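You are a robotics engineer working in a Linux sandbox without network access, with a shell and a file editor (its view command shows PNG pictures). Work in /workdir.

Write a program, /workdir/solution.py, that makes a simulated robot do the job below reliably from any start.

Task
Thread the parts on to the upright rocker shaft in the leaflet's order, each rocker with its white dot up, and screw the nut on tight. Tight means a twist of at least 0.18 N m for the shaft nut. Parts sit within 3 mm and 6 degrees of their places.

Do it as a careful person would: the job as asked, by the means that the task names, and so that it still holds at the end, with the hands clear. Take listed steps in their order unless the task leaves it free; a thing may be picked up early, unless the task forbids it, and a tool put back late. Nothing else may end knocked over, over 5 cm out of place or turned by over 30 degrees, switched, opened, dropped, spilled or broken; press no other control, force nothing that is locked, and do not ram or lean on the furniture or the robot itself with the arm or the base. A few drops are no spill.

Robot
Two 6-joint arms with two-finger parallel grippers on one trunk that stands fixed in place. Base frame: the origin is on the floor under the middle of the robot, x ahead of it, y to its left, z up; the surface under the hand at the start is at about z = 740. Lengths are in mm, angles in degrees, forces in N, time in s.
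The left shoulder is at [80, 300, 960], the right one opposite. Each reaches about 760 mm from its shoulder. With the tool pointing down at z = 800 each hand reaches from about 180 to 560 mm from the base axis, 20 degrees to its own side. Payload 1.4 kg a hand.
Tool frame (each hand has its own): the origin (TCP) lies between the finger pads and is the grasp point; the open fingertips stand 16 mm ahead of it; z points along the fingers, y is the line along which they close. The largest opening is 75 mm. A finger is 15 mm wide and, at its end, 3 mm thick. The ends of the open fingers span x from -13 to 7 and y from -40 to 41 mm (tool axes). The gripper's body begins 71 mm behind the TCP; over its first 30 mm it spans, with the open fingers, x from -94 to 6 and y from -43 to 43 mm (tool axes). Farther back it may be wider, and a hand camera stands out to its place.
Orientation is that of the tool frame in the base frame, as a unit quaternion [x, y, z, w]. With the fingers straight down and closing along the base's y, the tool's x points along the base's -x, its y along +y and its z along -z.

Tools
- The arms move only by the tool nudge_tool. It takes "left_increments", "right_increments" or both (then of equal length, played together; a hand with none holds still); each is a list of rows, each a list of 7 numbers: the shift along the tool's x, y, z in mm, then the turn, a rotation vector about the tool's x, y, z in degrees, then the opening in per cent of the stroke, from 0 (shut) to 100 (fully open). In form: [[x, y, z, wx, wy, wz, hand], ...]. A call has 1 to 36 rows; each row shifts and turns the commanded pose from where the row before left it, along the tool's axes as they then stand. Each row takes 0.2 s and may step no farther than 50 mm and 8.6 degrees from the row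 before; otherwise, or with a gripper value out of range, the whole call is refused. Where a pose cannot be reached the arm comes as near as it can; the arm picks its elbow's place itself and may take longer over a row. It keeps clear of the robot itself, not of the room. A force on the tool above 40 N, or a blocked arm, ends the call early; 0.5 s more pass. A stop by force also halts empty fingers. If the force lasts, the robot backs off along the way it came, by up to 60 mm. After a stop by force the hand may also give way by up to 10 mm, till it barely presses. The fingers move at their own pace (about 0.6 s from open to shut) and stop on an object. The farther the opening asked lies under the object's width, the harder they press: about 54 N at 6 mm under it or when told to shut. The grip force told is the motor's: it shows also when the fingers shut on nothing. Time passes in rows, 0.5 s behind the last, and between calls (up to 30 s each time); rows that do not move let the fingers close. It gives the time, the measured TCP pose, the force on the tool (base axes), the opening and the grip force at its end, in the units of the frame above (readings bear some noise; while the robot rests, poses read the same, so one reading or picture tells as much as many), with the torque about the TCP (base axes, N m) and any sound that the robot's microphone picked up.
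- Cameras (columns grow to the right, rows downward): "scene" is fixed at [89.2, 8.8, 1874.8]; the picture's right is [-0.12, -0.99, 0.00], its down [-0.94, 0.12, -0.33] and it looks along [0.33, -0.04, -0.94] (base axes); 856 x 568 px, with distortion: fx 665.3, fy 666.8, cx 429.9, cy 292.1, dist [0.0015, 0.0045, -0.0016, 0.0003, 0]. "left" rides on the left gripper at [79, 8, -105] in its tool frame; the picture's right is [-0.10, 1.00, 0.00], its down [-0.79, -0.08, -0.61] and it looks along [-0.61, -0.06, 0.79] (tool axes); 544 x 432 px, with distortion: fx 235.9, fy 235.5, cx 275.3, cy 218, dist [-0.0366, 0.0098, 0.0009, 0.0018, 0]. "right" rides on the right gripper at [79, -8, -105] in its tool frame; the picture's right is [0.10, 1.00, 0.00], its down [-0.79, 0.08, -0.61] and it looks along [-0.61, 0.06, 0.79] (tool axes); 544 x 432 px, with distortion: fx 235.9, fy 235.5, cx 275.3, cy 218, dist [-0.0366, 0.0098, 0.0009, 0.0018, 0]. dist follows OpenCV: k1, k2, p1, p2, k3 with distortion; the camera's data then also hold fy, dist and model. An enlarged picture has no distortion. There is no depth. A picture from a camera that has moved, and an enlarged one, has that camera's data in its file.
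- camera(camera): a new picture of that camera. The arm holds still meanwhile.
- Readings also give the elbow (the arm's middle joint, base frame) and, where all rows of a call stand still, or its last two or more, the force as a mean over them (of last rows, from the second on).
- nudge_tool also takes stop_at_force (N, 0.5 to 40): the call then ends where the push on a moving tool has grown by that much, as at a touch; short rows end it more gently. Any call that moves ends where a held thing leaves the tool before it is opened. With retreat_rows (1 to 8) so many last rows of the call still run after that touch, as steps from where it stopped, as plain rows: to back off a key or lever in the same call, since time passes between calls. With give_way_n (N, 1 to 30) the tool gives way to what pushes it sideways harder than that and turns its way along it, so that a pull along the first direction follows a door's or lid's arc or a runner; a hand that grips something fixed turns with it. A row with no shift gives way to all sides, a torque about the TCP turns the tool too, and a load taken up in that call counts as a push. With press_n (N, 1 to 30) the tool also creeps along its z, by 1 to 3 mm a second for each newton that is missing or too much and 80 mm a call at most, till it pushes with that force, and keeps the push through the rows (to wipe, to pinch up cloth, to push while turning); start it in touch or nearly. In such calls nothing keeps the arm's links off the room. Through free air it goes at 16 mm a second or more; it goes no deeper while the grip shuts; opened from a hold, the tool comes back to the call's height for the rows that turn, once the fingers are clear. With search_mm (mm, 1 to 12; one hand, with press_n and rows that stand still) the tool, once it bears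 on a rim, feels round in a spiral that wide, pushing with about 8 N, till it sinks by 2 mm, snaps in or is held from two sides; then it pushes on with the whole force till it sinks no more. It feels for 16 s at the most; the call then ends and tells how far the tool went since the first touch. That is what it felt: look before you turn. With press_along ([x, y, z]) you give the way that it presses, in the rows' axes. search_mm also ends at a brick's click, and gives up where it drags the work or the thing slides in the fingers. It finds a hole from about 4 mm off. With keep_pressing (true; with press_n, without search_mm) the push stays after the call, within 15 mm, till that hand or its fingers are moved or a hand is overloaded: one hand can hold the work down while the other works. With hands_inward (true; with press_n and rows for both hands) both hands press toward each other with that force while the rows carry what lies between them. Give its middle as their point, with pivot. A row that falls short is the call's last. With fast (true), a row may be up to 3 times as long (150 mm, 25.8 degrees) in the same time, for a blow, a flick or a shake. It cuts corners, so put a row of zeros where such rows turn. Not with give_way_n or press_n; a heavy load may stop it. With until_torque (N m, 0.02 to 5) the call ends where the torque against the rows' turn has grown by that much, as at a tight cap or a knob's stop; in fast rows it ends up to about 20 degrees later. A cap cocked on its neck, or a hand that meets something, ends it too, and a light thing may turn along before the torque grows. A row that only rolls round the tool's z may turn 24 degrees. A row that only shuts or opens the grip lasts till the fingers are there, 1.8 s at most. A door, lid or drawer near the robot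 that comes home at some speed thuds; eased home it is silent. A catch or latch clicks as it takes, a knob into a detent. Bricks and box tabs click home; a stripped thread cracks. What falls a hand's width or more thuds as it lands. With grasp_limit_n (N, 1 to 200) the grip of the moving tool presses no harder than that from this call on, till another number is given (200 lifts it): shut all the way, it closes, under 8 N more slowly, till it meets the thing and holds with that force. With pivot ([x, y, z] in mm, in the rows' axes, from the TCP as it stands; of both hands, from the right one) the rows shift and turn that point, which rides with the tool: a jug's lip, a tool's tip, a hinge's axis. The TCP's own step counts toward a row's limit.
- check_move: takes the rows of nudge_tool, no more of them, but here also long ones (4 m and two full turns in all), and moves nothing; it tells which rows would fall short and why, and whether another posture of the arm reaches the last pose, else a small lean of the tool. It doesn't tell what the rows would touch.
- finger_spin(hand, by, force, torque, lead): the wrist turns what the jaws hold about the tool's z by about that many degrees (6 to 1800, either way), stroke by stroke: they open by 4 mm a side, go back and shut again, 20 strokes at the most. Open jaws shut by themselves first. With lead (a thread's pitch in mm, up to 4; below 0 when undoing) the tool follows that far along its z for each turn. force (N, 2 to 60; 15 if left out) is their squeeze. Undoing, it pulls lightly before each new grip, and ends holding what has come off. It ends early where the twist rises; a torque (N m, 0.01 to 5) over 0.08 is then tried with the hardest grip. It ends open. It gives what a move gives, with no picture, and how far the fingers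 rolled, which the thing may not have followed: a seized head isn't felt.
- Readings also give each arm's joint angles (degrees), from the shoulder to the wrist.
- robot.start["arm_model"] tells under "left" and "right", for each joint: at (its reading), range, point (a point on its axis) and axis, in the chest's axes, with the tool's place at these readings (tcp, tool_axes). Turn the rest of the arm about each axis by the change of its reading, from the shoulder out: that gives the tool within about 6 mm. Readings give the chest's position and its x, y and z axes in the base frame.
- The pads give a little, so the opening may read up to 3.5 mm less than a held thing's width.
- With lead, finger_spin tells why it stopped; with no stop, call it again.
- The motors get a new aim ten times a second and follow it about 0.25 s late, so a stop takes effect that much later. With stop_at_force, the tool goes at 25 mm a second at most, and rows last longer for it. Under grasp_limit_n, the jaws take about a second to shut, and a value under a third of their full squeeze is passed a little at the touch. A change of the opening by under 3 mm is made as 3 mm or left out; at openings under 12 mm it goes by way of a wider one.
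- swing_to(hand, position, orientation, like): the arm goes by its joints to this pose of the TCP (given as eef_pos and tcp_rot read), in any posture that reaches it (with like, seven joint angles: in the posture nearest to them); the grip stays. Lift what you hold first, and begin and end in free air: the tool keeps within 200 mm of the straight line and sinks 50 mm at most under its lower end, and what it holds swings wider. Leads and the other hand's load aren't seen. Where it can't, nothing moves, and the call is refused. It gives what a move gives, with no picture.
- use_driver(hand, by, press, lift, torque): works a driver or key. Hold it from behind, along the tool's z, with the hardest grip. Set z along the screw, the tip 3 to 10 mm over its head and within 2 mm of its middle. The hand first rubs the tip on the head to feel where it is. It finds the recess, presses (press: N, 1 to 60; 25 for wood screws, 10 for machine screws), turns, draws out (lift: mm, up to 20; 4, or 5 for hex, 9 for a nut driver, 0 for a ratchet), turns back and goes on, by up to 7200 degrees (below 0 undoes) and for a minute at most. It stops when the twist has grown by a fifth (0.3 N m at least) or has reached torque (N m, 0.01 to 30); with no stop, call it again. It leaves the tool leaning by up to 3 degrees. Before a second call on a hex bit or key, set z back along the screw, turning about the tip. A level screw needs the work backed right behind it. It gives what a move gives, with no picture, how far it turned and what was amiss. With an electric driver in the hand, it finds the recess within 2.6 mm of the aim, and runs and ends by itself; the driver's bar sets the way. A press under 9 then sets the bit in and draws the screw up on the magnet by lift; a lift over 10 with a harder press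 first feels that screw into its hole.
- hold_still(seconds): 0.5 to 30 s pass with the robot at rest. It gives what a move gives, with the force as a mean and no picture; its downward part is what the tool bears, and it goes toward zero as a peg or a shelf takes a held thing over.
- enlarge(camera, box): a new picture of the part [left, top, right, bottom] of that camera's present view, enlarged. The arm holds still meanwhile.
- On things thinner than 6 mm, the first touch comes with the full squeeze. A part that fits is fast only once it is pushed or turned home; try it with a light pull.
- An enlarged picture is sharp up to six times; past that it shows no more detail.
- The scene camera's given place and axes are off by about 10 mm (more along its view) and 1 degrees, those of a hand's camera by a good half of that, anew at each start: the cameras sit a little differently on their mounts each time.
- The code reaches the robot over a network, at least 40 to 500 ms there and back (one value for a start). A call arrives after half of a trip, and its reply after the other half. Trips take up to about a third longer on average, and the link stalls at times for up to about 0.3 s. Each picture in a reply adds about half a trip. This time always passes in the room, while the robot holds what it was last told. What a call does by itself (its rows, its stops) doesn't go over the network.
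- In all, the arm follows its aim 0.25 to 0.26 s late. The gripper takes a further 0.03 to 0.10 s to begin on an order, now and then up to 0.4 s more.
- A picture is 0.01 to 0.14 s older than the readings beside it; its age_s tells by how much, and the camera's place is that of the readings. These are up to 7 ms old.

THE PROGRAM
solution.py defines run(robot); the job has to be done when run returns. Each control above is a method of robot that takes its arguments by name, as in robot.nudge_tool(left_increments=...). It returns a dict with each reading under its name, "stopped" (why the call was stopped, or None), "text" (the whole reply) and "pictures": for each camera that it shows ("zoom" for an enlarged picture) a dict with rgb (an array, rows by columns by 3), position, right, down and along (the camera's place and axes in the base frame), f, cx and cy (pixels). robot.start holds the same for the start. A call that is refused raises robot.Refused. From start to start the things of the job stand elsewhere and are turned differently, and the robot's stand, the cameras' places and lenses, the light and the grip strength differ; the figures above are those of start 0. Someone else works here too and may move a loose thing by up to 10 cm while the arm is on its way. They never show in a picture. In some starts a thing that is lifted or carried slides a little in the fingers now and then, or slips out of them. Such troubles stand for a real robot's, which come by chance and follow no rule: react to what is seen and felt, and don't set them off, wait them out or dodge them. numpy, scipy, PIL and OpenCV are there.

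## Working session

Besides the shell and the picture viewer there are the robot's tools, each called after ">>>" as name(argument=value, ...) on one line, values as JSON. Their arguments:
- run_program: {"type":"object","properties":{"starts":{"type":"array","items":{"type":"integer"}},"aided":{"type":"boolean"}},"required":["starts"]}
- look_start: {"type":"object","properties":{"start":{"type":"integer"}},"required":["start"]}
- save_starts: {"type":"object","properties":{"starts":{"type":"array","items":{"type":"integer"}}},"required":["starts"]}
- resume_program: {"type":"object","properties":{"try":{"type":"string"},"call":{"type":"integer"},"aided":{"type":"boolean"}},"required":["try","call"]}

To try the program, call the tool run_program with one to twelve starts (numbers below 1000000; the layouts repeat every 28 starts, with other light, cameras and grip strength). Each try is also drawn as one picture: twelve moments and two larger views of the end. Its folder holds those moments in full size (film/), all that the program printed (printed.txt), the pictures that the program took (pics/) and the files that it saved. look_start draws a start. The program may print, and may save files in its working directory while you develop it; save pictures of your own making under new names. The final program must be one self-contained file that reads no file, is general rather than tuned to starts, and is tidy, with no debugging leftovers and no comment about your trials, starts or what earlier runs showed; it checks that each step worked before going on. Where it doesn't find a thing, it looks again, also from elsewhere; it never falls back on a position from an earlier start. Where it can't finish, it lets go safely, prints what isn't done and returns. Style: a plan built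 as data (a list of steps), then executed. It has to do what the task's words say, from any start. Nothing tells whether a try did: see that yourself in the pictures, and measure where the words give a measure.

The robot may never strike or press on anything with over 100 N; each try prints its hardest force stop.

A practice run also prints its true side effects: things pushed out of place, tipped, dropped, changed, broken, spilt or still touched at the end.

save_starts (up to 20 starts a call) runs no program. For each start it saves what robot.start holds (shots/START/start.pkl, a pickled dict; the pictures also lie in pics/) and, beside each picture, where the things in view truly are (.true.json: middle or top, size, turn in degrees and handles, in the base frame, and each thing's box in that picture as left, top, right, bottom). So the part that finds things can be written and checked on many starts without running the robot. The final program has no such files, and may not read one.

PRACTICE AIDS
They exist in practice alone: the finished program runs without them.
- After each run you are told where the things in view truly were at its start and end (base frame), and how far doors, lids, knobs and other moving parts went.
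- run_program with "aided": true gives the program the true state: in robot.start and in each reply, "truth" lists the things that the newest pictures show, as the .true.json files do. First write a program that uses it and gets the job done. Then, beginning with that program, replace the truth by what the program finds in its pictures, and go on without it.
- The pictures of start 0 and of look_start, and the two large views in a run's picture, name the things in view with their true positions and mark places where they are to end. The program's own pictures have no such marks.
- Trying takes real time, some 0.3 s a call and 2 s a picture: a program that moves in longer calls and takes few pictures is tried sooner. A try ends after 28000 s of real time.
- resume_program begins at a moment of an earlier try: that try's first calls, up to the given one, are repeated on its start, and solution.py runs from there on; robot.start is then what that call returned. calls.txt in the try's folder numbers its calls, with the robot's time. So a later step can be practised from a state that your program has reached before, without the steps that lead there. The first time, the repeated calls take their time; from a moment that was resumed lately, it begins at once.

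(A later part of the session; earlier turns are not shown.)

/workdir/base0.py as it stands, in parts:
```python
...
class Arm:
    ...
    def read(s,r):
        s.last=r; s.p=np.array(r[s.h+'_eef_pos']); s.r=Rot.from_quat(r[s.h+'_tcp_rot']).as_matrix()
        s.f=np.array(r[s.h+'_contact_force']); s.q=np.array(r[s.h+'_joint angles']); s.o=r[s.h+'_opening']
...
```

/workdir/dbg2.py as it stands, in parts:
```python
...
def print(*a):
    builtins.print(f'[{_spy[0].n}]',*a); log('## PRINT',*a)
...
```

>>> run_program(starts=[1023,1024,1025,1026,1027,1028,1029,1030,1031,1032,1033,1034])

```text
start 1023: the program ran to its end; ended at 1678 s after 684 calls; force stops 0; side effects: none; picture: runs/085_start1023/film.png
truly, at the start (base frame, mm): inlet rocker middle [336.0, 3.0, 747.0], turned 55.0 degrees; shaft pedestal middle [634.0, -95.0, 749.0], turned 14.0 degrees; exhaust rocker middle [534.0, -205.0, 747.0], turned 103.0 degrees; spacer spring middle [596.0, 63.0, 750.0], turned 142.0 degrees; inlet rocker middle [352.0, 112.0, 747.0], turned -141.0 degrees; shaft pedestal middle [473.0, -13.0, 749.0], turned -144.0 degrees; exhaust rocker middle [353.0, -93.0, 747.0], turned 84.0 degrees; spacer spring middle [350.0, -309.0, 750.0], turned 75.0 degrees; inlet rocker middle [443.0, 119.0, 747.0], turned 67.0 degrees; shaft pedestal middle [531.0, 68.0, 749.0], turned 14.0 degrees; exhaust rocker middle [431.0, -335.0, 747.0], turned 29.0 degrees; end collar middle [598.0, -11.0, 744.0], turned 48.0 degrees; shaft nut middle [517.0, -333.0, 747.0], turned -73.0 degrees; new spacer middle [395.0, -480.0, 746.0], turned 90.0 degrees; new nozzle middle [485.0, -480.0, 767.0], turned 90.0 degrees; rusty spacer middle [585.0, -480.0, 746.0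], turned 90.0 degrees
truly, at the end (base frame, mm): inlet rocker middle [456.0, -113.0, 909.0], turned -90.0 degrees; shaft pedestal middle [446.0, -110.0, 925.0], turned -91.0 degrees; exhaust rocker middle [456.0, -114.0, 809.0], turned -90.0 degrees; spacer spring middle [456.0, -110.0, 892.0], turned 84.0 degrees; inlet rocker middle [456.0, -112.0, 777.0], turned -89.0 degrees; shaft pedestal middle [446.0, -110.0, 793.0], turned -89.0 degrees; exhaust rocker middle [456.0, -115.0, 941.0], turned -91.0 degrees; spacer spring middle [455.0, -110.0, 826.0], turned 42.0 degrees; inlet rocker middle [456.0, -113.0, 843.0], turned -90.0 degrees; shaft pedestal middle [446.0, -110.0, 859.0], turned -90.0 degrees; exhaust rocker middle [456.0, -114.0, 875.0], turned -90.0 degrees; end collar middle [455.0, -110.0, 952.0], turned 24.0 degrees; shaft nut middle [455.0, -110.0, 963.0], turned -48.0 degrees; new spacer middle [395.0, -480.0, 746.0], turned 90.0 degrees; right spares cupboard door middle [529.0, 538.0, 920.0], turned to 0.0 degrees (shut 0.0, open 105.0); new nozzle middle [485.0, -480.0, 767.0], turned 90.0 degrees
truly, parts that move: right spares cupboard door turns from 0 (shut) to 105 (open) degrees: 0 at the start, 0 to 0 on the way, 0 at the end
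thread on a pedestal: the pedestal lies otherwise than it did
thread on a pedestal: the pedestal lies otherwise than it did

start 1024: the program ran to its end; ended at 1270 s after 616 calls; force stops 0; side effects: none; picture: runs/085_start1024/film.png
truly, at the start (base frame, mm): inlet rocker middle [336.0, 135.0, 747.0], turned -127.0 degrees; shaft pedestal middle [621.0, 261.0, 749.0], turned 135.0 degrees; exhaust rocker middle [524.0, -193.0, 747.0], turned -78.0 degrees; spacer spring middle [311.0, -90.0, 750.0], turned 113.0 degrees; inlet rocker middle [419.0, 244.0, 747.0], turned 76.0 degrees; shaft pedestal middle [301.0, 28.0, 749.0], turned 89.0 degrees; exhaust rocker middle [393.0, -87.0, 747.0], turned 46.0 degrees; spacer spring middle [530.0, -12.0, 750.0], turned 16.0 degrees; inlet rocker middle [242.0, -44.0, 747.0], turned -86.0 degrees; shaft pedestal middle [531.0, 257.0, 749.0], turned 64.0 degrees; exhaust rocker middle [483.0, 151.0, 747.0], turned -91.0 degrees; end collar middle [251.0, 214.0, 744.0], turned -56.0 degrees; shaft nut middle [577.0, -22.0, 747.0], turned 86.0 degrees; new nozzle middle [435.0, -330.0, 767.0], turned 90.0 degrees; new spacer middle [345.0, -330.0, 746.0], turned 90.0 degrees; rusty spacer middle [535.0, -330.0, 746.0], turned 90.0 degrees
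truly, at the end (base frame, mm): inlet rocker middle [406.0, 38.0, 843.0], turned -90.0 degrees; shaft pedestal middle [396.0, 40.0, 925.0], turned -90.0 degrees; exhaust rocker middle [405.0, 36.0, 941.0], turned -90.0 degrees; spacer spring middle [405.0, 40.0, 826.0], turned 96.0 degrees; inlet rocker middle [405.0, 37.0, 909.0], turned -90.0 degrees; shaft pedestal middle [396.0, 40.0, 793.0], turned -89.0 degrees; exhaust rocker middle [406.0, 35.0, 875.0], turned -87.0 degrees; spacer spring middle [405.0, 40.0, 892.0], turned 13.0 degrees; inlet rocker middle [406.0, 38.0, 777.0], turned -89.0 degrees; shaft pedestal middle [395.0, 40.0, 859.0], turned -89.0 degrees; exhaust rocker middle [406.0, 35.0, 809.0], turned -89.0 degrees; end collar middle [406.0, 40.0, 952.0], turned -121.0 degrees; shaft nut middle [405.0, 40.0, 963.0], turned 94.0 degrees; new spacer middle [345.0, -330.0, 746.0], turned 90.0 degrees; right spares cupboard door middle [479.0, 688.0, 920.0], turned to 0.0 degrees (shut 0.0, open 105.0)
truly, parts that move: right spares cupboard door turns from 0 (shut) to 105 (open) degrees: 0 at the start, 0 to 0 on the way, 0 at the end

start 1025: the program ran to its end; ended at 1518 s after 634 calls; force stops 0; side effects: none; picture: runs/085_start1025/film.png
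truly, at the start (base frame, mm): inlet rocker middle [455.0, 123.0, 747.0], turned 158.0 degrees; shaft pedestal middle [312.0, 127.0, 749.0], turned -177.0 degrees; exhaust rocker middle [362.0, -245.0, 747.0], turned -97.0 degrees; spacer spring middle [670.0, 67.0, 750.0], turned -64.0 degrees; inlet rocker middle [345.0, 57.0, 747.0], turned -25.0 degrees; shaft pedestal middle [525.0, 40.0, 749.0], turned -73.0 degrees; exhaust rocker middle [443.0, -267.0, 747.0], turned 143.0 degrees; spacer spring middle [308.0, -134.0, 750.0], turned 151.0 degrees; inlet rocker middle [534.0, -186.0, 747.0], turned 6.0 degrees; shaft pedestal middle [292.0, -19.0, 749.0], turned 84.0 degrees; exhaust rocker middle [371.0, -412.0, 747.0], turned 166.0 degrees; end collar middle [565.0, -115.0, 744.0], turned 131.0 degrees; shaft nut middle [652.0, -231.0, 747.0], turned 106.0 degrees; new spacer middle [395.0, -480.0, 746.0], turned 90.0 degrees; new nozzle middle [485.0, -480.0, 767.0], turned 90.0 degrees; rusty spacer middle [585.0, -480.0, 746.0], turned 90.0 degrees
truly, at the end (base frame, mm): inlet rocker middle [455.0, -112.0, 843.0], turned -91.0 degrees; shaft pedestal middle [446.0, -110.0, 859.0], turned -90.0 degrees; exhaust rocker middle [456.0, -114.0, 941.0], turned -91.0 degrees; spacer spring middle [455.0, -110.0, 892.0], turned -124.0 degrees; inlet rocker middle [455.0, -112.0, 777.0], turned -88.0 degrees; shaft pedestal middle [446.0, -110.0, 793.0], turned -90.0 degrees; exhaust rocker middle [456.0, -114.0, 875.0], turned -90.0 degrees; spacer spring middle [455.0, -110.0, 826.0], turned 99.0 degrees; inlet rocker middle [456.0, -112.0, 909.0], turned -90.0 degrees; shaft pedestal middle [446.0, -110.0, 925.0], turned -91.0 degrees; exhaust rocker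 middle [456.0, -115.0, 809.0], turned -89.0 degrees; end collar middle [455.0, -110.0, 951.0], turned 50.0 degrees; shaft nut middle [455.0, -110.0, 962.0], turned 97.0 degrees; new spacer middle [395.0, -480.0, 746.0], turned 90.0 degrees; right spares cupboard door middle [529.0, 538.0, 920.0], turned to 0.0 degrees (shut 0.0, open 105.0)
truly, parts that move: right spares cupboard door turns from 0 (shut) to 105 (open) degrees: 0 at the start, 0 to 0 on the way, 0 at the end

start 1026: the program ran to its end; ended at 1376 s after 664 calls; force stops 0; side effects: none; picture: runs/085_start1026/film.png
truly, at the start (base frame, mm): inlet rocker middle [265.0, -15.0, 747.0], turned -73.0 degrees; shaft pedestal middle [333.0, 36.0, 749.0], turned -95.0 degrees; exhaust rocker middle [451.0, -147.0, 747.0], turned 10.0 degrees; spacer spring middle [347.0, 261.0, 750.0], turned 173.0 degrees; inlet rocker middle [376.0, -72.0, 747.0], turned -163.0 degrees; shaft pedestal middle [503.0, -235.0, 749.0], turned 106.0 degrees; exhaust rocker middle [351.0, -162.0, 747.0], turned 158.0 degrees; spacer spring middle [277.0, -154.0, 750.0], turned 79.0 degrees; inlet rocker middle [435.0, 156.0, 747.0], turned 129.0 degrees; shaft pedestal middle [576.0, 131.0, 749.0], turned -62.0 degrees; exhaust rocker middle [511.0, -66.0, 747.0], turned 6.0 degrees; end collar middle [341.0, 131.0, 744.0], turned -27.0 degrees; shaft nut middle [296.0, -322.0, 747.0], turned 54.0 degrees; new nozzle middle [435.0, -330.0, 767.0], turned 90.0 degrees; new spacer middle [345.0, -330.0, 746.0], turned 90.0 degrees; rusty spacer middle [535.0, -330.0, 746.0], turned 90.0 degrees
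truly, at the end (base frame, mm): inlet rocker middle [406.0, 38.0, 777.0], turned -90.0 degrees; shaft pedestal middle [396.0, 40.0, 793.0], turned -89.0 degrees; exhaust rocker middle [406.0, 36.0, 809.0], turned -89.0 degrees; spacer spring middle [405.0, 40.0, 892.0], turned 111.0 degrees; inlet rocker middle [406.0, 37.0, 909.0], turned -89.0 degrees; shaft pedestal middle [395.0, 40.0, 925.0], turned -90.0 degrees; exhaust rocker middle [406.0, 36.0, 941.0], turned -90.0 degrees; inlet rocker middle [406.0, 38.0, 843.0], turned -91.0 degrees; shaft pedestal middle [396.0, 40.0, 859.0], turned -90.0 degrees; exhaust rocker middle [406.0, 36.0, 875.0], turned -89.0 degrees; end collar middle [406.0, 40.0, 952.0], turned -70.0 degrees; shaft nut middle [405.0, 40.0, 963.0], turned 150.0 degrees; new spacer middle [345.0, -330.0, 746.0], turned 90.0 degrees; right spares cupboard door middle [479.0, 688.0, 920.0], turned to 0.0 degrees (shut 0.0, open 105.0); scrap tray middle [405.0, -750.0, 755.0], turned -90.0 degrees
truly, parts that move: right spares cupboard door turns from 0 (shut) to 105 (open) degrees: 0 at the start, 0 to 0 on the way, 0 at the end
thread on a red exhaust rocker: the right hand was stopped: stopped in row 5 (right hand): the held thing left the tool; the commanded pose is now the measured one

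start 1027: the program ran to its end; ended at 1578 s after 646 calls; force stops 0; side effects: none; picture: runs/085_start1027/film.png
truly, at the start (base frame, mm): inlet rocker middle [333.0, 215.0, 747.0], turned 111.0 degrees; shaft pedestal middle [507.0, -42.0, 749.0], turned 167.0 degrees; exhaust rocker middle [277.0, -132.0, 747.0], turned 20.0 degrees; spacer spring middle [515.0, 239.0, 750.0], turned -112.0 degrees; inlet rocker middle [275.0, 40.0, 747.0], turned 163.0 degrees; shaft pedestal middle [334.0, -44.0, 749.0], turned 29.0 degrees; exhaust rocker middle [488.0, -176.0, 747.0], turned -8.0 degrees; spacer spring middle [445.0, -71.0, 750.0], turned 63.0 degrees; inlet rocker middle [576.0, 76.0, 747.0], turned -153.0 degrees; shaft pedestal middle [597.0, 237.0, 749.0], turned -110.0 degrees; exhaust rocker middle [373.0, -264.0, 747.0], turned -84.0 degrees; end collar middle [513.0, 150.0, 744.0], turned -167.0 degrees; shaft nut middle [349.0, 112.0, 747.0], turned 23.0 degrees; new nozzle middle [435.0, -330.0, 767.0], turned 90.0 degrees; new spacer middle [345.0, -330.0, 746.0], turned 90.0 degrees; rusty spacer middle [535.0, -330.0, 746.0], turned 90.0 degrees
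truly, at the end (base frame, mm): inlet rocker middle [406.0, 38.0, 843.0], turned -90.0 degrees; shaft pedestal middle [396.0, 40.0, 925.0], turned -90.0 degrees; exhaust rocker middle [405.0, 36.0, 941.0], turned -89.0 degrees; spacer spring middle [405.0, 39.0, 826.0], turned 173.0 degrees; inlet rocker middle [406.0, 38.0, 909.0], turned -88.0 degrees; shaft pedestal middle [396.0, 40.0, 859.0], turned -89.0 degrees; exhaust rocker middle [406.0, 35.0, 875.0], turned -89.0 degrees; spacer spring middle [405.0, 40.0, 892.0], turned 44.0 degrees; inlet rocker middle [405.0, 38.0, 777.0], turned -89.0 degrees; shaft pedestal middle [396.0, 40.0, 793.0], turned -88.0 degrees; exhaust rocker middle [406.0, 35.0, 809.0], turned -89.0 degrees; end collar middle [405.0, 40.0, 952.0], turned 122.0 degrees; shaft nut middle [405.0, 40.0, 963.0], turned -7.0 degrees; new spacer middle [345.0, -330.0, 746.0], turned 90.0 degrees; right spares cupboard door middle [479.0, 688.0, 920.0], turned to 0.0 degrees (shut 0.0, open 105.0)
truly, parts that move: right spares cupboard door turns from 0 (shut) to 105 (open) degrees: 0 at the start, 0 to 0 on the way, 0 at the end
thread on a red exhaust rocker: the red exhaust rocker is not where it lay

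start 1028: the program ran to its end; ended at 1416 s after 656 calls; force stops 0; side effects: none; picture: runs/085_start1028/film.png
truly, at the start (base frame, mm): inlet rocker middle [587.0, 188.0, 747.0], turned 167.0 degrees; shaft pedestal middle [279.0, 219.0, 749.0], turned 83.0 degrees; exhaust rocker middle [348.0, -124.0, 747.0], turned -4.0 degrees; spacer spring middle [509.0, 222.0, 750.0], turned -155.0 degrees; inlet rocker middle [302.0, 75.0, 747.0], turned -175.0 degrees; shaft pedestal middle [569.0, 58.0, 749.0], turned 137.0 degrees; exhaust rocker middle [317.0, 4.0, 747.0], turned 89.0 degrees; spacer spring middle [235.0, -127.0, 750.0], turned 90.0 degrees; inlet rocker middle [470.0, 134.0, 747.0], turned 76.0 degrees; shaft pedestal middle [496.0, -40.0, 749.0], turned -19.0 degrees; exhaust rocker middle [520.0, -123.0, 747.0], turned -19.0 degrees; end collar middle [276.0, -220.0, 744.0], turned 152.0 degrees; shaft nut middle [380.0, 127.0, 747.0], turned 63.0 degrees; new nozzle middle [435.0, -330.0, 767.0], turned 90.0 degrees; new spacer middle [345.0, -330.0, 746.0], turned 90.0 degrees; rusty spacer middle [535.0, -330.0, 746.0], turned 90.0 degrees
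truly, at the end (base frame, mm): inlet rocker middle [406.0, 38.0, 909.0], turned -89.0 degrees; shaft pedestal middle [396.0, 40.0, 859.0], turned -90.0 degrees; exhaust rocker middle [406.0, 36.0, 809.0], turned -89.0 degrees; spacer spring middle [405.0, 40.0, 826.0], turned 128.0 degrees; inlet rocker middle [406.0, 38.0, 777.0], turned -87.0 degrees; shaft pedestal middle [395.0, 40.0, 925.0], turned -90.0 degrees; exhaust rocker middle [406.0, 36.0, 941.0], turned -90.0 degrees; spacer spring middle [405.0, 40.0, 892.0], turned 39.0 degrees; inlet rocker middle [405.0, 37.0, 843.0], turned -90.0 degrees; shaft pedestal middle [396.0, 40.0, 793.0], turned -89.0 degrees; exhaust rocker middle [406.0, 36.0, 875.0], turned -89.0 degrees; end collar middle [405.0, 40.0, 952.0], turned 143.0 degrees; shaft nut middle [405.0, 40.0, 963.0], turned 42.0 degrees; new spacer middle [345.0, -330.0, 746.0], turned 90.0 degrees; right spares cupboard door middle [479.0, 688.0, 920.0], turned to 0.0 degrees (shut 0.0, open 105.0)
truly, parts that move: right spares cupboard door turns from 0 (shut) to 105 (open) degrees: 0 at the start, 0 to 0 on the way, 0 at the end

start 1029: the program ran to its end; ended at 1937 s after 850 calls; force stops 0; side effects: none; picture: runs/085_start1029/film.png
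truly, at the start (base frame, mm): inlet rocker middle [280.0, -168.0, 747.0], turned 158.0 degrees; shaft pedestal middle [276.0, 186.0, 749.0], turned 129.0 degrees; exhaust rocker middle [523.0, -23.0, 747.0], turned 136.0 degrees; spacer spring middle [308.0, 23.0, 750.0], turned 31.0 degrees; inlet rocker middle [437.0, 257.0, 747.0], turned -144.0 degrees; shaft pedestal middle [586.0, -179.0, 749.0], turned -103.0 degrees; exhaust rocker middle [378.0, -72.0, 747.0], turned -22.0 degrees; spacer spring middle [522.0, -201.0, 750.0], turned -28.0 degrees; inlet rocker middle [446.0, 160.0, 747.0], turned -84.0 degrees; shaft pedestal middle [544.0, 239.0, 749.0], turned 44.0 degrees; exhaust rocker middle [546.0, 58.0, 747.0], turned -177.0 degrees; end collar middle [320.0, 82.0, 744.0], turned -105.0 degrees; shaft nut middle [479.0, -113.0, 747.0], turned 102.0 degrees; new nozzle middle [435.0, -330.0, 767.0], turned 90.0 degrees; new spacer middle [345.0, -330.0, 746.0], turned 90.0 degrees; rusty spacer middle [535.0, -330.0, 746.0], turned 90.0 degrees
truly, at the end (base frame, mm): inlet rocker middle [405.0, 38.0, 909.0], turned -90.0 degrees; shaft pedestal middle [396.0, 41.0, 859.0], turned -90.0 degrees; exhaust rocker middle [406.0, 36.0, 875.0], turned -91.0 degrees; spacer spring middle [405.0, 40.0, 826.0], turned 6.0 degrees; inlet rocker middle [405.0, 38.0, 843.0], turned -90.0 degrees; shaft pedestal middle [396.0, 40.0, 793.0], turned -89.0 degrees; exhaust rocker middle [406.0, 35.0, 809.0], turned -89.0 degrees; spacer spring middle [405.0, 40.0, 892.0], turned -68.0 degrees; inlet rocker middle [406.0, 37.0, 777.0], turned -90.0 degrees; shaft pedestal middle [396.0, 40.0, 925.0], turned -90.0 degrees; exhaust rocker middle [406.0,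 36.0, 941.0], turned -90.0 degrees; end collar middle [405.0, 40.0, 951.0], turned -149.0 degrees; shaft nut middle [405.0, 40.0, 962.0], turned 69.0 degrees; new spacer middle [345.0, -330.0, 746.0], turned 90.0 degrees; right spares cupboard door middle [479.0, 688.0, 920.0], turned to 0.0 degrees (shut 0.0, open 105.0)
truly, parts that move: right spares cupboard door turns from 0 (shut) to 105 (open) degrees: 0 at the start, 0 to 0 on the way, 0 at the end
thread on a pedestal: the pedestal is not where it lay
thread on a pedestal: the left hand was stopped: stopped in row 6 (left hand): the held thing left the tool; the commanded pose is now the measured one
thread on a red exhaust rocker: the left hand was stopped: stopped in row 8 (left hand): the held thing left the tool; the commanded pose is now the measured one
thread on a blue inlet rocker: the right hand was stopped: stopped in row 4 (right hand): the held thing left the tool; the commanded pose is now the measured one
thread on a blue inlet rocker: the right hand was stopped: stopped in row 7 (right hand): the held thing left the tool; the commanded pose is now the measured one
thread on a pedestal: the left hand was stopped: stopped in row 31 (left hand): the held thing left the tool; the commanded pose is now the measured one

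start 1030: the program ran to its end; ended at 1332 s after 606 calls; force stops 0; side effects: none; picture: runs/085_start1030/film.png
truly, at the start (base frame, mm): inlet rocker middle [316.0, 208.0, 747.0], turned -113.0 degrees; shaft pedestal middle [460.0, -28.0, 749.0], turned -56.0 degrees; exhaust rocker middle [385.0, -122.0, 747.0], turned -13.0 degrees; spacer spring middle [566.0, 16.0, 750.0], turned -109.0 degrees; inlet rocker middle [551.0, 83.0, 747.0], turned -141.0 degrees; shaft pedestal middle [313.0, -51.0, 749.0], turned 127.0 degrees; exhaust rocker middle [486.0, -180.0, 747.0], turned -158.0 degrees; spacer spring middle [408.0, 153.0, 750.0], turned 137.0 degrees; inlet rocker middle [302.0, 112.0, 747.0], turned -143.0 degrees; shaft pedestal middle [452.0, 216.0, 749.0], turned -111.0 degrees; exhaust rocker middle [563.0, -101.0, 747.0], turned 152.0 degrees; end collar middle [370.0, -217.0, 744.0], turned -160.0 degrees; shaft nut middle [266.0, 44.0, 747.0], turned -162.0 degrees; new nozzle middle [435.0, -330.0, 767.0], turned 90.0 degrees; new spacer middle [345.0, -330.0, 746.0], turned 90.0 degrees; rusty spacer middle [535.0, -330.0, 746.0], turned 90.0 degrees
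truly, at the end (base frame, mm): inlet rocker middle [406.0, 38.0, 777.0], turned -89.0 degrees; shaft pedestal middle [395.0, 40.0, 925.0], turned -90.0 degrees; exhaust rocker middle [406.0, 36.0, 941.0], turned -90.0 degrees; spacer spring middle [405.0, 40.0, 892.0], turned -144.0 degrees; inlet rocker middle [405.0, 38.0, 909.0], turned -90.0 degrees; shaft pedestal middle [396.0, 40.0, 859.0], turned -90.0 degrees; exhaust rocker middle [406.0, 36.0, 809.0], turned -89.0 degrees; spacer spring middle [405.0, 40.0, 826.0], turned 97.0 degrees; inlet rocker middle [406.0, 38.0, 843.0], turned -90.0 degrees; shaft pedestal middle [396.0, 40.0, 793.0], turned -90.0 degrees; exhaust rocker middle [406.0, 36.0, 875.0], turned -90.0 degrees; end collar middle [405.0, 40.0, 952.0], turned -166.0 degrees; shaft nut middle [405.0, 40.0, 963.0], turned 180.0 degrees; new spacer middle [345.0, -330.0, 746.0], turned 90.0 degrees; right spares cupboard door middle [479.0, 688.0, 920.0], turned to 0.0 degrees (shut 0.0, open 105.0)
truly, parts that move: right spares cupboard door turns from 0 (shut) to 105 (open) degrees: 0 at the start, 0 to 0 on the way, 0 at the end

start 1031: the program ran to its end; ended at 1621 s after 678 calls; force stops 0; side effects: none; picture: runs/085_start1031/film.png
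truly, at the start (base frame, mm): inlet rocker middle [606.0, -245.0, 747.0], turned 95.0 degrees; shaft pedestal middle [452.0, -129.0, 749.0], turned -173.0 degrees; exhaust rocker middle [399.0, -235.0, 747.0], turned 30.0 degrees; spacer spring middle [686.0, -309.0, 750.0], turned 41.0 degrees; inlet rocker middle [333.0, -420.0, 747.0], turned 125.0 degrees; shaft pedestal middle [383.0, -583.0, 749.0], turned 11.0 degrees; exhaust rocker middle [240.0, -320.0, 747.0], turned 174.0 degrees; spacer spring middle [439.0, -430.0, 750.0], turned -47.0 degrees; inlet rocker middle [592.0, -360.0, 747.0], turned -115.0 degrees; shaft pedestal middle [410.0, -486.0, 749.0], turned -33.0 degrees; exhaust rocker middle [250.0, -533.0, 747.0], turned 148.0 degrees; end collar middle [271.0, -206.0, 744.0], turned -177.0 degrees; shaft nut middle [291.0, -474.0, 747.0], turned -56.0 degrees; new nozzle middle [145.0, -612.0, 767.0], turned 45.0 degrees; rusty spacer middle [216.0, -682.0, 746.0], turned 45.0 degrees; sooty nozzle middle [166.0, -746.0, 767.0], turned 45.0 degrees
truly, at the end (base frame, mm): inlet rocker middle [385.0, -331.0, 909.0], turned -135.0 degrees; shaft pedestal middle [378.0, -322.0, 793.0], turned -135.0 degrees; exhaust rocker middle [383.0, -332.0, 941.0], turned -135.0 degrees; spacer spring middle [386.0, -329.0, 892.0], turned -6.0 degrees; inlet rocker middle [384.0, -330.0, 777.0], turned -135.0 degrees; shaft pedestal middle [379.0, -323.0, 859.0], turned -135.0 degrees; exhaust rocker middle [383.0, -332.0, 809.0], turned -135.0 degrees; spacer spring middle [386.0, -329.0, 826.0], turned 20.0 degrees; inlet rocker middle [384.0, -331.0, 843.0], turned -134.0 degrees; shaft pedestal middle [379.0, -322.0, 925.0], turned -135.0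 degrees; exhaust rocker middle [383.0, -332.0, 875.0], turned -135.0 degrees; end collar middle [385.0, -329.0, 952.0], turned 51.0 degrees; shaft nut middle [385.0, -329.0, 963.0], turned -19.0 degrees; new spacer middle [81.0, -548.0, 746.0], turned 45.0 degrees; new nozzle middle [145.0, -612.0, 767.0], turned 45.0 degrees; rusty spacer middle [216.0, -682.0, 746.0], turned 45.0 degrees
truly, parts that move: right spares cupboard door turns from 0 (shut) to 105 (open) degrees: 0 at the start, 0 to 0 on the way, 0 at the end
thread on a pedestal: the pedestal is not where it lay

start 1032: the program ran to its end; ended at 1177 s after 587 calls; force stops 0; side effects: none; picture: runs/085_start1032/film.png
truly, at the start (base frame, mm): inlet rocker middle [397.0, -35.0, 747.0], turned -132.0 degrees; shaft pedestal middle [274.0, 48.0, 749.0], turned 139.0 degrees; exhaust rocker middle [571.0, -54.0, 747.0], turned -77.0 degrees; spacer spring middle [259.0, -61.0, 750.0], turned 70.0 degrees; inlet rocker middle [517.0, 59.0, 747.0], turned -62.0 degrees; shaft pedestal middle [434.0, -113.0, 749.0], turned -95.0 degrees; exhaust rocker middle [451.0, -205.0, 747.0], turned -65.0 degrees; spacer spring middle [267.0, -17.0, 750.0], turned 148.0 degrees; inlet rocker middle [489.0, 264.0, 747.0], turned 29.0 degrees; shaft pedestal middle [524.0, 174.0, 749.0], turned 131.0 degrees; exhaust rocker middle [420.0, 227.0, 747.0], turned -87.0 degrees; end collar middle [384.0, 307.0, 744.0], turned -104.0 degrees; shaft nut middle [329.0, -159.0, 747.0], turned -67.0 degrees; new nozzle middle [435.0, -280.0, 767.0], turned 90.0 degrees; new spacer middle [345.0, -280.0, 746.0], turned 90.0 degrees; rusty spacer middle [535.0, -280.0, 746.0], turned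 90.0 degrees
truly, at the end (base frame, mm): inlet rocker middle [405.0, 88.0, 909.0], turned -89.0 degrees; shaft pedestal middle [396.0, 90.0, 859.0], turned -92.0 degrees; exhaust rocker middle [405.0, 85.0, 940.0], turned -91.0 degrees; spacer spring middle [405.0, 90.0, 826.0], turned 70.0 degrees; inlet rocker middle [406.0, 88.0, 777.0], turned -88.0 degrees; shaft pedestal middle [396.0, 90.0, 793.0], turned -90.0 degrees; exhaust rocker middle [406.0, 86.0, 875.0], turned -91.0 degrees; spacer spring middle [405.0, 90.0, 892.0], turned 146.0 degrees; inlet rocker middle [405.0, 88.0, 843.0], turned -89.0 degrees; shaft pedestal middle [396.0, 90.0, 925.0], turned -91.0 degrees; exhaust rocker middle [406.0, 85.0, 809.0], turned -90.0 degrees; end collar middle [405.0, 90.0, 951.0], turned 173.0 degrees; shaft nut middle [405.0, 90.0, 962.0], turned -78.0 degrees; right spares cupboard door middle [479.0, 738.0, 920.0], turned to 0.0 degrees (shut 0.0, open 105.0); scrap tray middle [405.0, -700.0, 755.0], turned -90.0 degrees; new spacer middle [345.0, -280.0, 746.0], turned 90.0 degrees
truly, parts that move: right spares cupboard door turns from 0 (shut) to 105 (open) degrees: 0 at the start, 0 to 0 on the way, 0 at the end

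start 1033: the program ran to its end; ended at 1375 s after 604 calls; force stops 0; side effects: none; picture: runs/085_start1033/film.png
truly, at the start (base frame, mm): inlet rocker middle [239.0, -186.0, 747.0], turned 79.0 degrees; shaft pedestal middle [254.0, 118.0, 749.0], turned 173.0 degrees; exhaust rocker middle [384.0, -236.0, 747.0], turned -177.0 degrees; spacer spring middle [460.0, -21.0, 750.0], turned -88.0 degrees; inlet rocker middle [294.0, -62.0, 747.0], turned 99.0 degrees; shaft pedestal middle [586.0, -123.0, 749.0], turned -25.0 degrees; exhaust rocker middle [298.0, -445.0, 747.0], turned 87.0 degrees; spacer spring middle [545.0, -28.0, 750.0], turned 41.0 degrees; inlet rocker middle [490.0, -150.0, 747.0], turned 73.0 degrees; shaft pedestal middle [387.0, -1.0, 749.0], turned -27.0 degrees; exhaust rocker middle [513.0, 98.0, 747.0], turned -165.0 degrees; end collar middle [451.0, -294.0, 744.0], turned -30.0 degrees; shaft nut middle [505.0, -327.0, 747.0], turned -150.0 degrees; new nozzle middle [435.0, -480.0, 767.0], turned 90.0 degrees; new spacer middle [345.0, -480.0, 746.0], turned 90.0 degrees; rusty spacer middle [535.0, -480.0, 746.0], turned 90.0 degrees
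truly, at the end (base frame, mm): inlet rocker middle [406.0, -112.0, 909.0], turned -88.0 degrees; shaft pedestal middle [396.0, -110.0, 925.0], turned -89.0 degrees; exhaust rocker middle [406.0, -114.0, 809.0], turned -88.0 degrees; spacer spring middle [405.0, -110.0, 892.0], turned -85.0 degrees; inlet rocker middle [406.0, -112.0, 843.0], turned -89.0 degrees; shaft pedestal middle [396.0, -110.0, 859.0], turned -89.0 degrees; exhaust rocker middle [406.0, -114.0, 941.0], turned -90.0 degrees; spacer spring middle [405.0, -110.0, 826.0], turned -31.0 degrees; inlet rocker middle [406.0, -113.0, 777.0], turned -90.0 degrees; shaft pedestal middle [396.0, -111.0, 793.0], turned -87.0 degrees; exhaust rocker middle [406.0, -114.0, 875.0], turned -91.0 degrees; end collar middle [405.0, -110.0, 952.0], turned -53.0 degrees; shaft nut middle [405.0, -110.0, 963.0], turned -137.0 degrees; new spacer middle [345.0, -480.0, 746.0], turned 90.0 degrees; right spares cupboard door middle [479.0, 538.0, 920.0], turned to 0.0 degrees (shut 0.0, open 105.0); new nozzle middle [435.0, -480.0, 767.0], turned 90.0 degrees
truly, parts that move: right spares cupboard door turns from 0 (shut) to 105 (open) degrees: 0 at the start, 0 to 0 on the way, 0 at the end

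start 1034: the program ran to its end; ended at 1507 s after 672 calls; force stops 0; side effects: none; picture: runs/085_start1034/film.png
truly, at the start (base frame, mm): inlet rocker middle [400.0, -116.0, 747.0], turned 152.0 degrees; shaft pedestal middle [534.0, 339.0, 749.0], turned -111.0 degrees; exhaust rocker middle [516.0, -162.0, 747.0], turned 56.0 degrees; spacer spring middle [297.0, 268.0, 750.0], turned 46.0 degrees; inlet rocker middle [381.0, 322.0, 747.0], turned 7.0 degrees; shaft pedestal middle [471.0, -35.0, 749.0], turned -158.0 degrees; exhaust rocker middle [289.0, -175.0, 747.0], turned 76.0 degrees; spacer spring middle [362.0, 256.0, 750.0], turned 53.0 degrees; inlet rocker middle [616.0, 312.0, 747.0], turned 58.0 degrees; shaft pedestal middle [498.0, 128.0, 749.0], turned 111.0 degrees; exhaust rocker middle [522.0, 225.0, 747.0], turned -151.0 degrees; end collar middle [330.0, 51.0, 744.0], turned -145.0 degrees; shaft nut middle [395.0, -212.0, 747.0], turned -37.0 degrees; new nozzle middle [435.0, -280.0, 767.0], turned 90.0 degrees; new spacer middle [345.0, -280.0, 746.0], turned 90.0 degrees; rusty spacer middle [535.0, -280.0, 746.0], turned 90.0 degrees
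truly, at the end (base frame, mm): inlet rocker middle [406.0, 88.0, 777.0], turned -88.0 degrees; shaft pedestal middle [396.0, 90.0, 793.0], turned -88.0 degrees; exhaust rocker middle [406.0, 86.0, 941.0], turned -90.0 degrees; spacer spring middle [405.0, 90.0, 892.0], turned 16.0 degrees; inlet rocker middle [405.0, 88.0, 843.0], turned -90.0 degrees; shaft pedestal middle [396.0, 90.0, 925.0], turned -91.0 degrees; exhaust rocker middle [406.0, 86.0, 809.0], turned -90.0 degrees; spacer spring middle [405.0, 90.0, 826.0], turned 12.0 degrees; inlet rocker middle [406.0, 87.0, 909.0], turned -89.0 degrees; shaft pedestal middle [396.0, 90.0, 859.0], turned -90.0 degrees; exhaust rocker middle [406.0, 86.0, 875.0], turned -88.0 degrees; end collar middle [405.0, 89.0, 951.0], turned 172.0 degrees; shaft nut middle [405.0, 90.0, 962.0], turned -43.0 degrees; scrap tray middle [405.0, -700.0, 755.0], turned -90.0 degrees; new spacer middle [345.0, -280.0, 746.0], turned 90.0 degrees; right spares cupboard door middle [479.0, 738.0, 920.0], turned to 0.0 degrees (shut 0.0, open 105.0)
truly, parts that move: right spares cupboard door turns from 0 (shut) to 105 (open) degrees: 0 at the start, 0 to 0 on the way, 0 at the end
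```

```bash
cd /workdir; cat dots.py | cut -c1-200; python3 dots.py 085_start1023 085_start1024 085_start1025 085_start1026 085_start1027 085_start1028 085_start1029 085_start1030 085_start1031 085_start1032 085_start1033 085_start1034
```

```text
import sys,glob,json,cv2,numpy as np,os
rows=[]
for d in sorted(sum((glob.glob(f'runs/{a}*') for a in sys.argv[1:]),[])):
    fs=sorted(glob.glob(d+'/pics/*.png'),key=lambda f:int(os.path.basename(f).split('_')[0]))
    n=[int(os.path.basename(f).split('_')[0]) for f in fs]; k=[f.split('_')[-1][:-4] for f in fs]
    js=[json.load(open(f[:-4]+'.json')) for f in fs]
    eye=js[-1]['position']
    sz=[k[i]=='zoom' and js[i]['position']==eye for i in range(len(fs))]
    got=[i+3 for i in range(len(fs)-3) if k[i]=='scene' and sz[i+1] and k[i+2]=='scene' and sz[i+3] and n[i]>40
         and abs(js[i+1]['cx']/js[i+1]['f']-js[i+3]['cx']/js[i+3]['f'])<.02 and abs(js[i+1]['cy']/js[i+1]['f']-js[i+3]['cy']/js[i+3]['f'])<.02]
    kept=[]
    for i in got:
        if not kept or n[i]-n[kept[-1]]>12: kept.append(i)
    print(d,len(kept))
    pick=[fs[kept[i]] for i in (0,2,4,6,7,8,10)]+[fs[-1]] if len(kept)==12 else [fs[i] for i in kept][-8:]
    ims=[]
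    for f in pick:
        im=cv2.imread(f); h,w=im.shape[:2]; s=int(h*.42)
        ims.append(cv2.resize(im[h//2-s:h//2+s,w//2-s:w//2+s],(170,170),interpolation=cv2.INTER_AREA))
    cv2.putText(ims[0],d.split('start')[1],(3,14),0,.5,(0,255,255),1)
    rows.append(np.hstack(ims+[ims[0]*0]*(8-len(ims))))
cv2.imwrite('view/a.png',np.vstack(rows))
runs/085_start1023 12
runs/085_start1024 12
runs/085_start1025 12
runs/085_start1026 12
runs/085_start1027 13
runs/085_start1028 12
runs/085_start1029 12
runs/085_start1030 12
runs/085_start1031 12
runs/085_start1032 12
runs/085_start1033 12
runs/085_start1034 12
```

View /workdir/view/a.png

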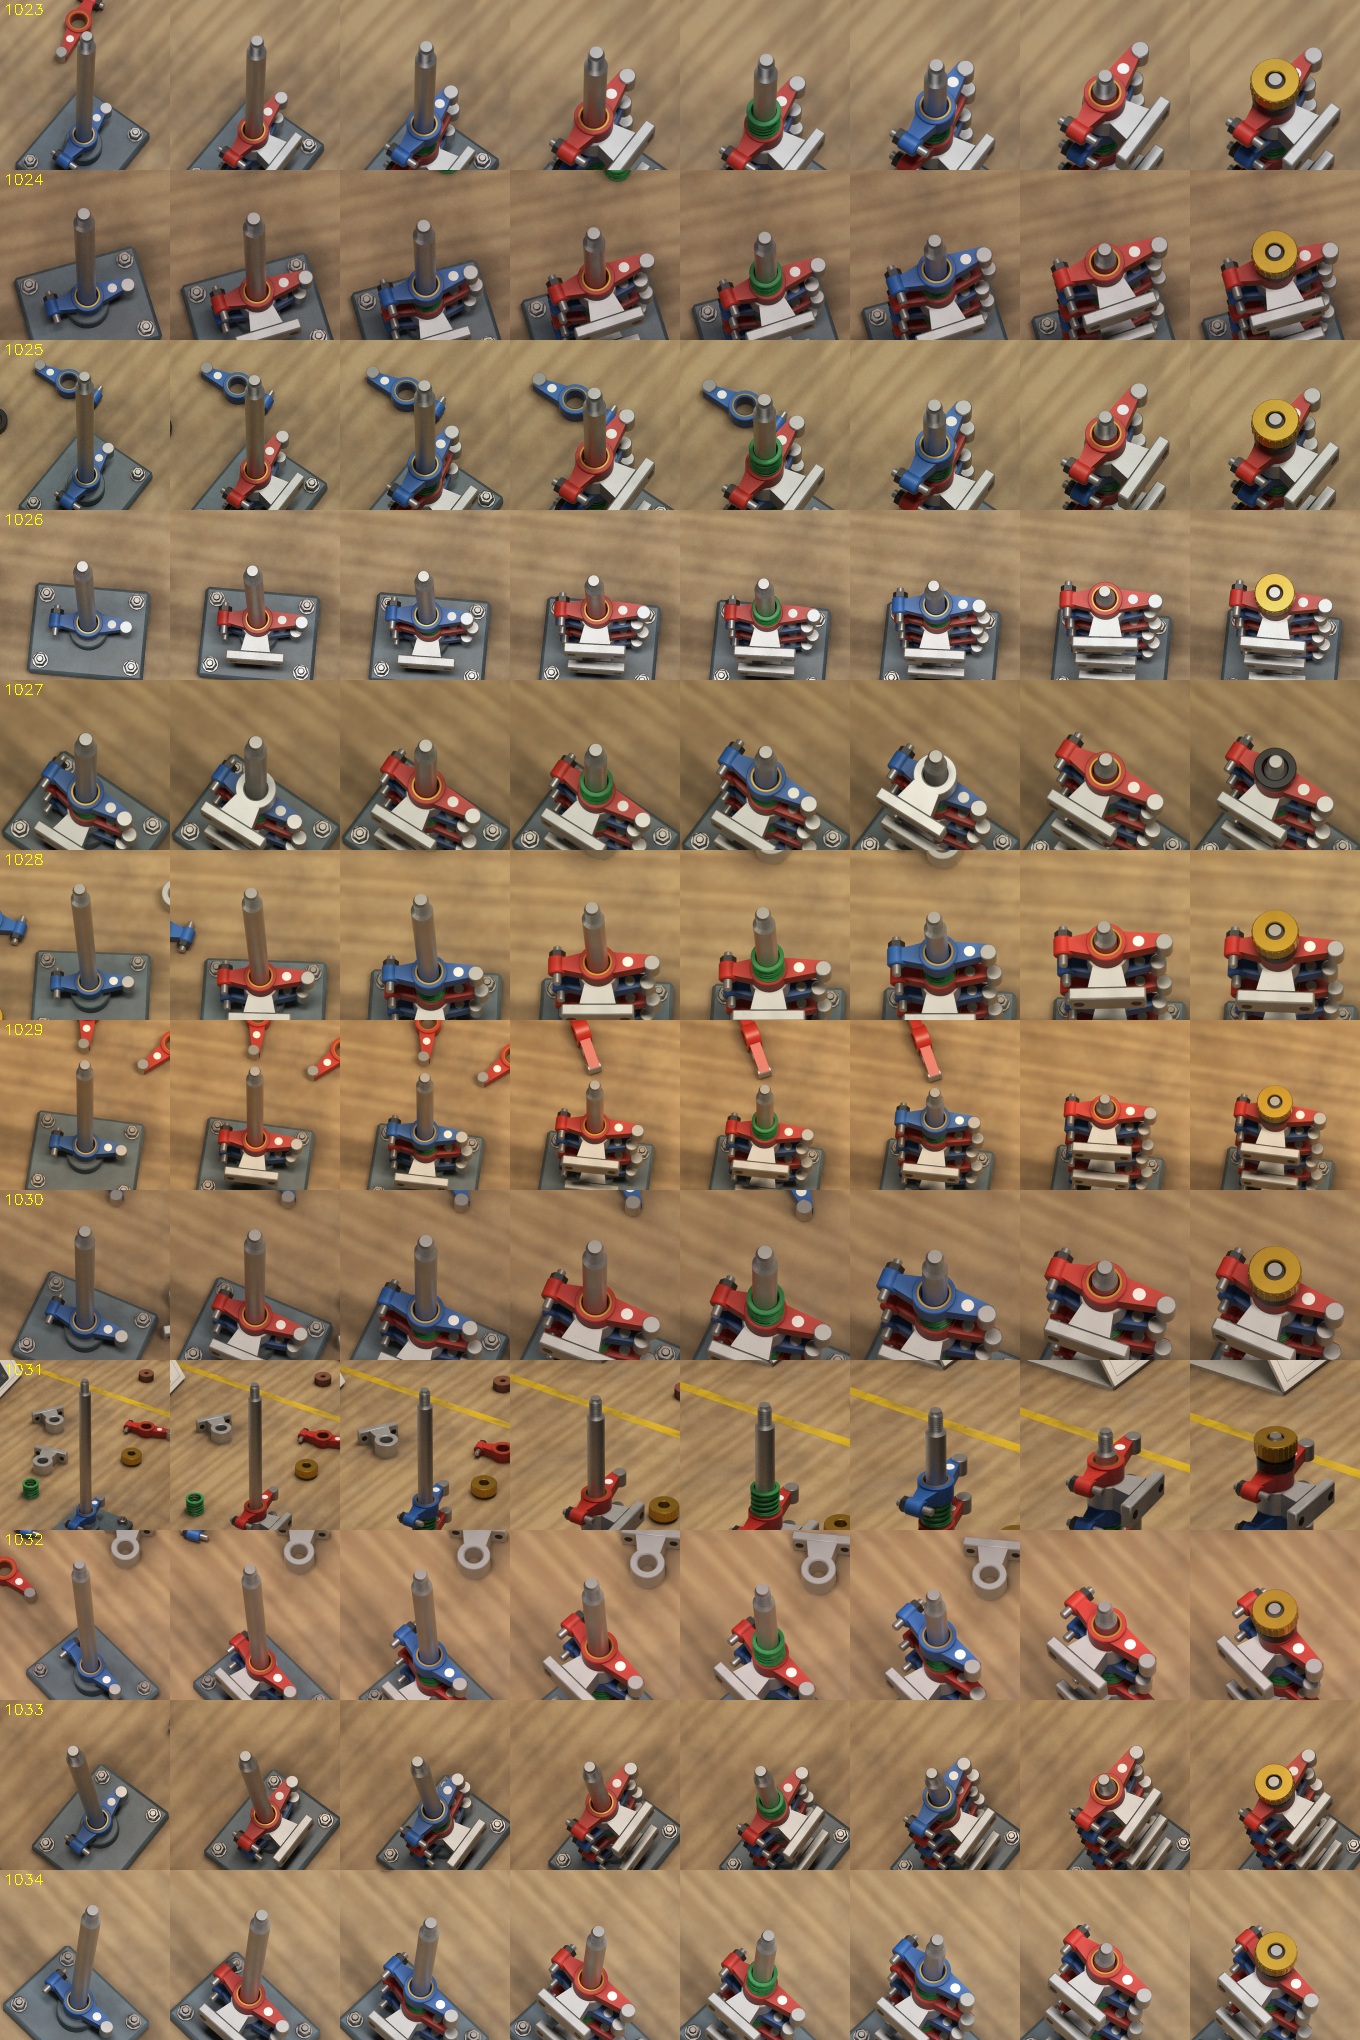

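```bash
cd /workdir && sed -i 's/else \[fs\[i\] for i in kept\]\[-8:\]/else [fs[i] for i in kept]+[fs[-1]]/; s/rows.append(np.hstack(ims+\[ims\[0\]\*0\]\*(8-len(ims))))/ims+=[ims[0]*0]*(-len(ims)%8); rows+=[np.hstack(ims[j:j+8]) for j in range(0,len(ims),8)]/' dots.py; python3 dots.py 085_start1027; grep -n "#" solution.py | grep -v "# -" | cut -c1-150; grep -n -i "open(\|pickle\|truth\|start [0-9]\|print(" solution.py; python3 - <<'E'
import ast,re
s=open('/workdir/solution.py').read(); t=ast.parse(s)
names=set()
for n in ast.walk(t):
    if isinstance(n,(ast.FunctionDef,ast.ClassDef)): names.add(n.name)
    if isinstance(n,ast.Name) and isinstance(n.ctx,ast.Store): names.add(n.id)
    if isinstance(n,ast.Attribute) and isinstance(n.ctx,ast.Store): names.add(n.attr)
print('unused:',[k for k in names if len(re.findall(r'\b'+k+r'\b',s))<2])
E
```

```text
runs/085_start1027 13
256:Fit = namedtuple("Fit", "frame quality doubt")     # quality: the share of the outline that lies on edges
726:        self.adrift = True        # the robot's own aim is not known exactly
727:        self.ways = np.zeros(6)   # the way each joint went last
730:        self.load = None          # the part in the hand, with its pose in the tool's frame
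1015:        self.top = depth(filled(np.nonzero(self.wood)))     # how far each cell is from the edge
1058:# How a part may come to lie when it falls: the pose of its shape, the slants and the lean from which a hand takes it,
1059:# and the way (ahead, up, lean) along which that hand, canted about the part's x, rolls it over.
1070:ON_HEAD = Tumble(FACE_DOWN.frame, range(0, 360, 15), -30, [(0, 19, 52), (0, 15, 51)])     # as far as on to its rim
1151:ORDER = [INLET, PEDESTAL, EXHAUST, SPRING] * 2 + [INLET, PEDESTAL, EXHAUST, COLLAR]     # as the leaflet has it
1196:            likeness = (fit.quality - kind.least) * (3 if len(kind.balls) > 1 else 1)     # a ring fits any hub
1214:CUPBOARD = box((-1200, 40, -TABLE), (-390, 900, 1200)).corners     # in the plate's frame
1215:WORKPLACE = 500     # how far from the shaft a part may lie
1216:LEAD = 0.36     # degrees: a good half of what the nut, as it gets tight, drags each part round on the one below
1240:        self.newest = None      # a part that is on the shaft but not yet known to sit in its place
1241:        self.earlier = None     # a picture of the shaft without that part
1397:LEAN_HEIGHT = TIP - 55      # a part can go down so far before the hand has to lean clear of the shaft
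1576:    steadiness = 1 if kind.height < 0.8 * kind.width else 0.05     # a tall part may topple
1649:FULL, GUIDING, LIGHT, SLACK = 200, 15, 6, 2     # grips, N
1650:LOOKOUTS = [(230, 5, 50, 0, 13, 0), (230, -40, 50, 0, 13, 0), (360, -35, 70, 0, 26, 0)]     # polar, of the left hand
1652:SNUG, FIRM, TIGHT = 0.15, 0.24, 0.27      # N m, as read: the joints add about 0.05
1653:WRINGS = (64, 54, 44, 59, 49, 39)     # degrees; all unlike, as the twist dips where the fingers slip over a knurl
1664:        self.tried = []     # the holds that have been tried for the part that is due
1665:        self.origin = None     # where the part in the hand lay on the bench
1666:        self.twists = [0.0, 0.0]     # at the end of the last two strokes on the nut
2143:            print(f"{name}: {trouble}")
2175:            print("Not done:", ", ".join(step.name for step in PLAN[number:]))
unused: []
```

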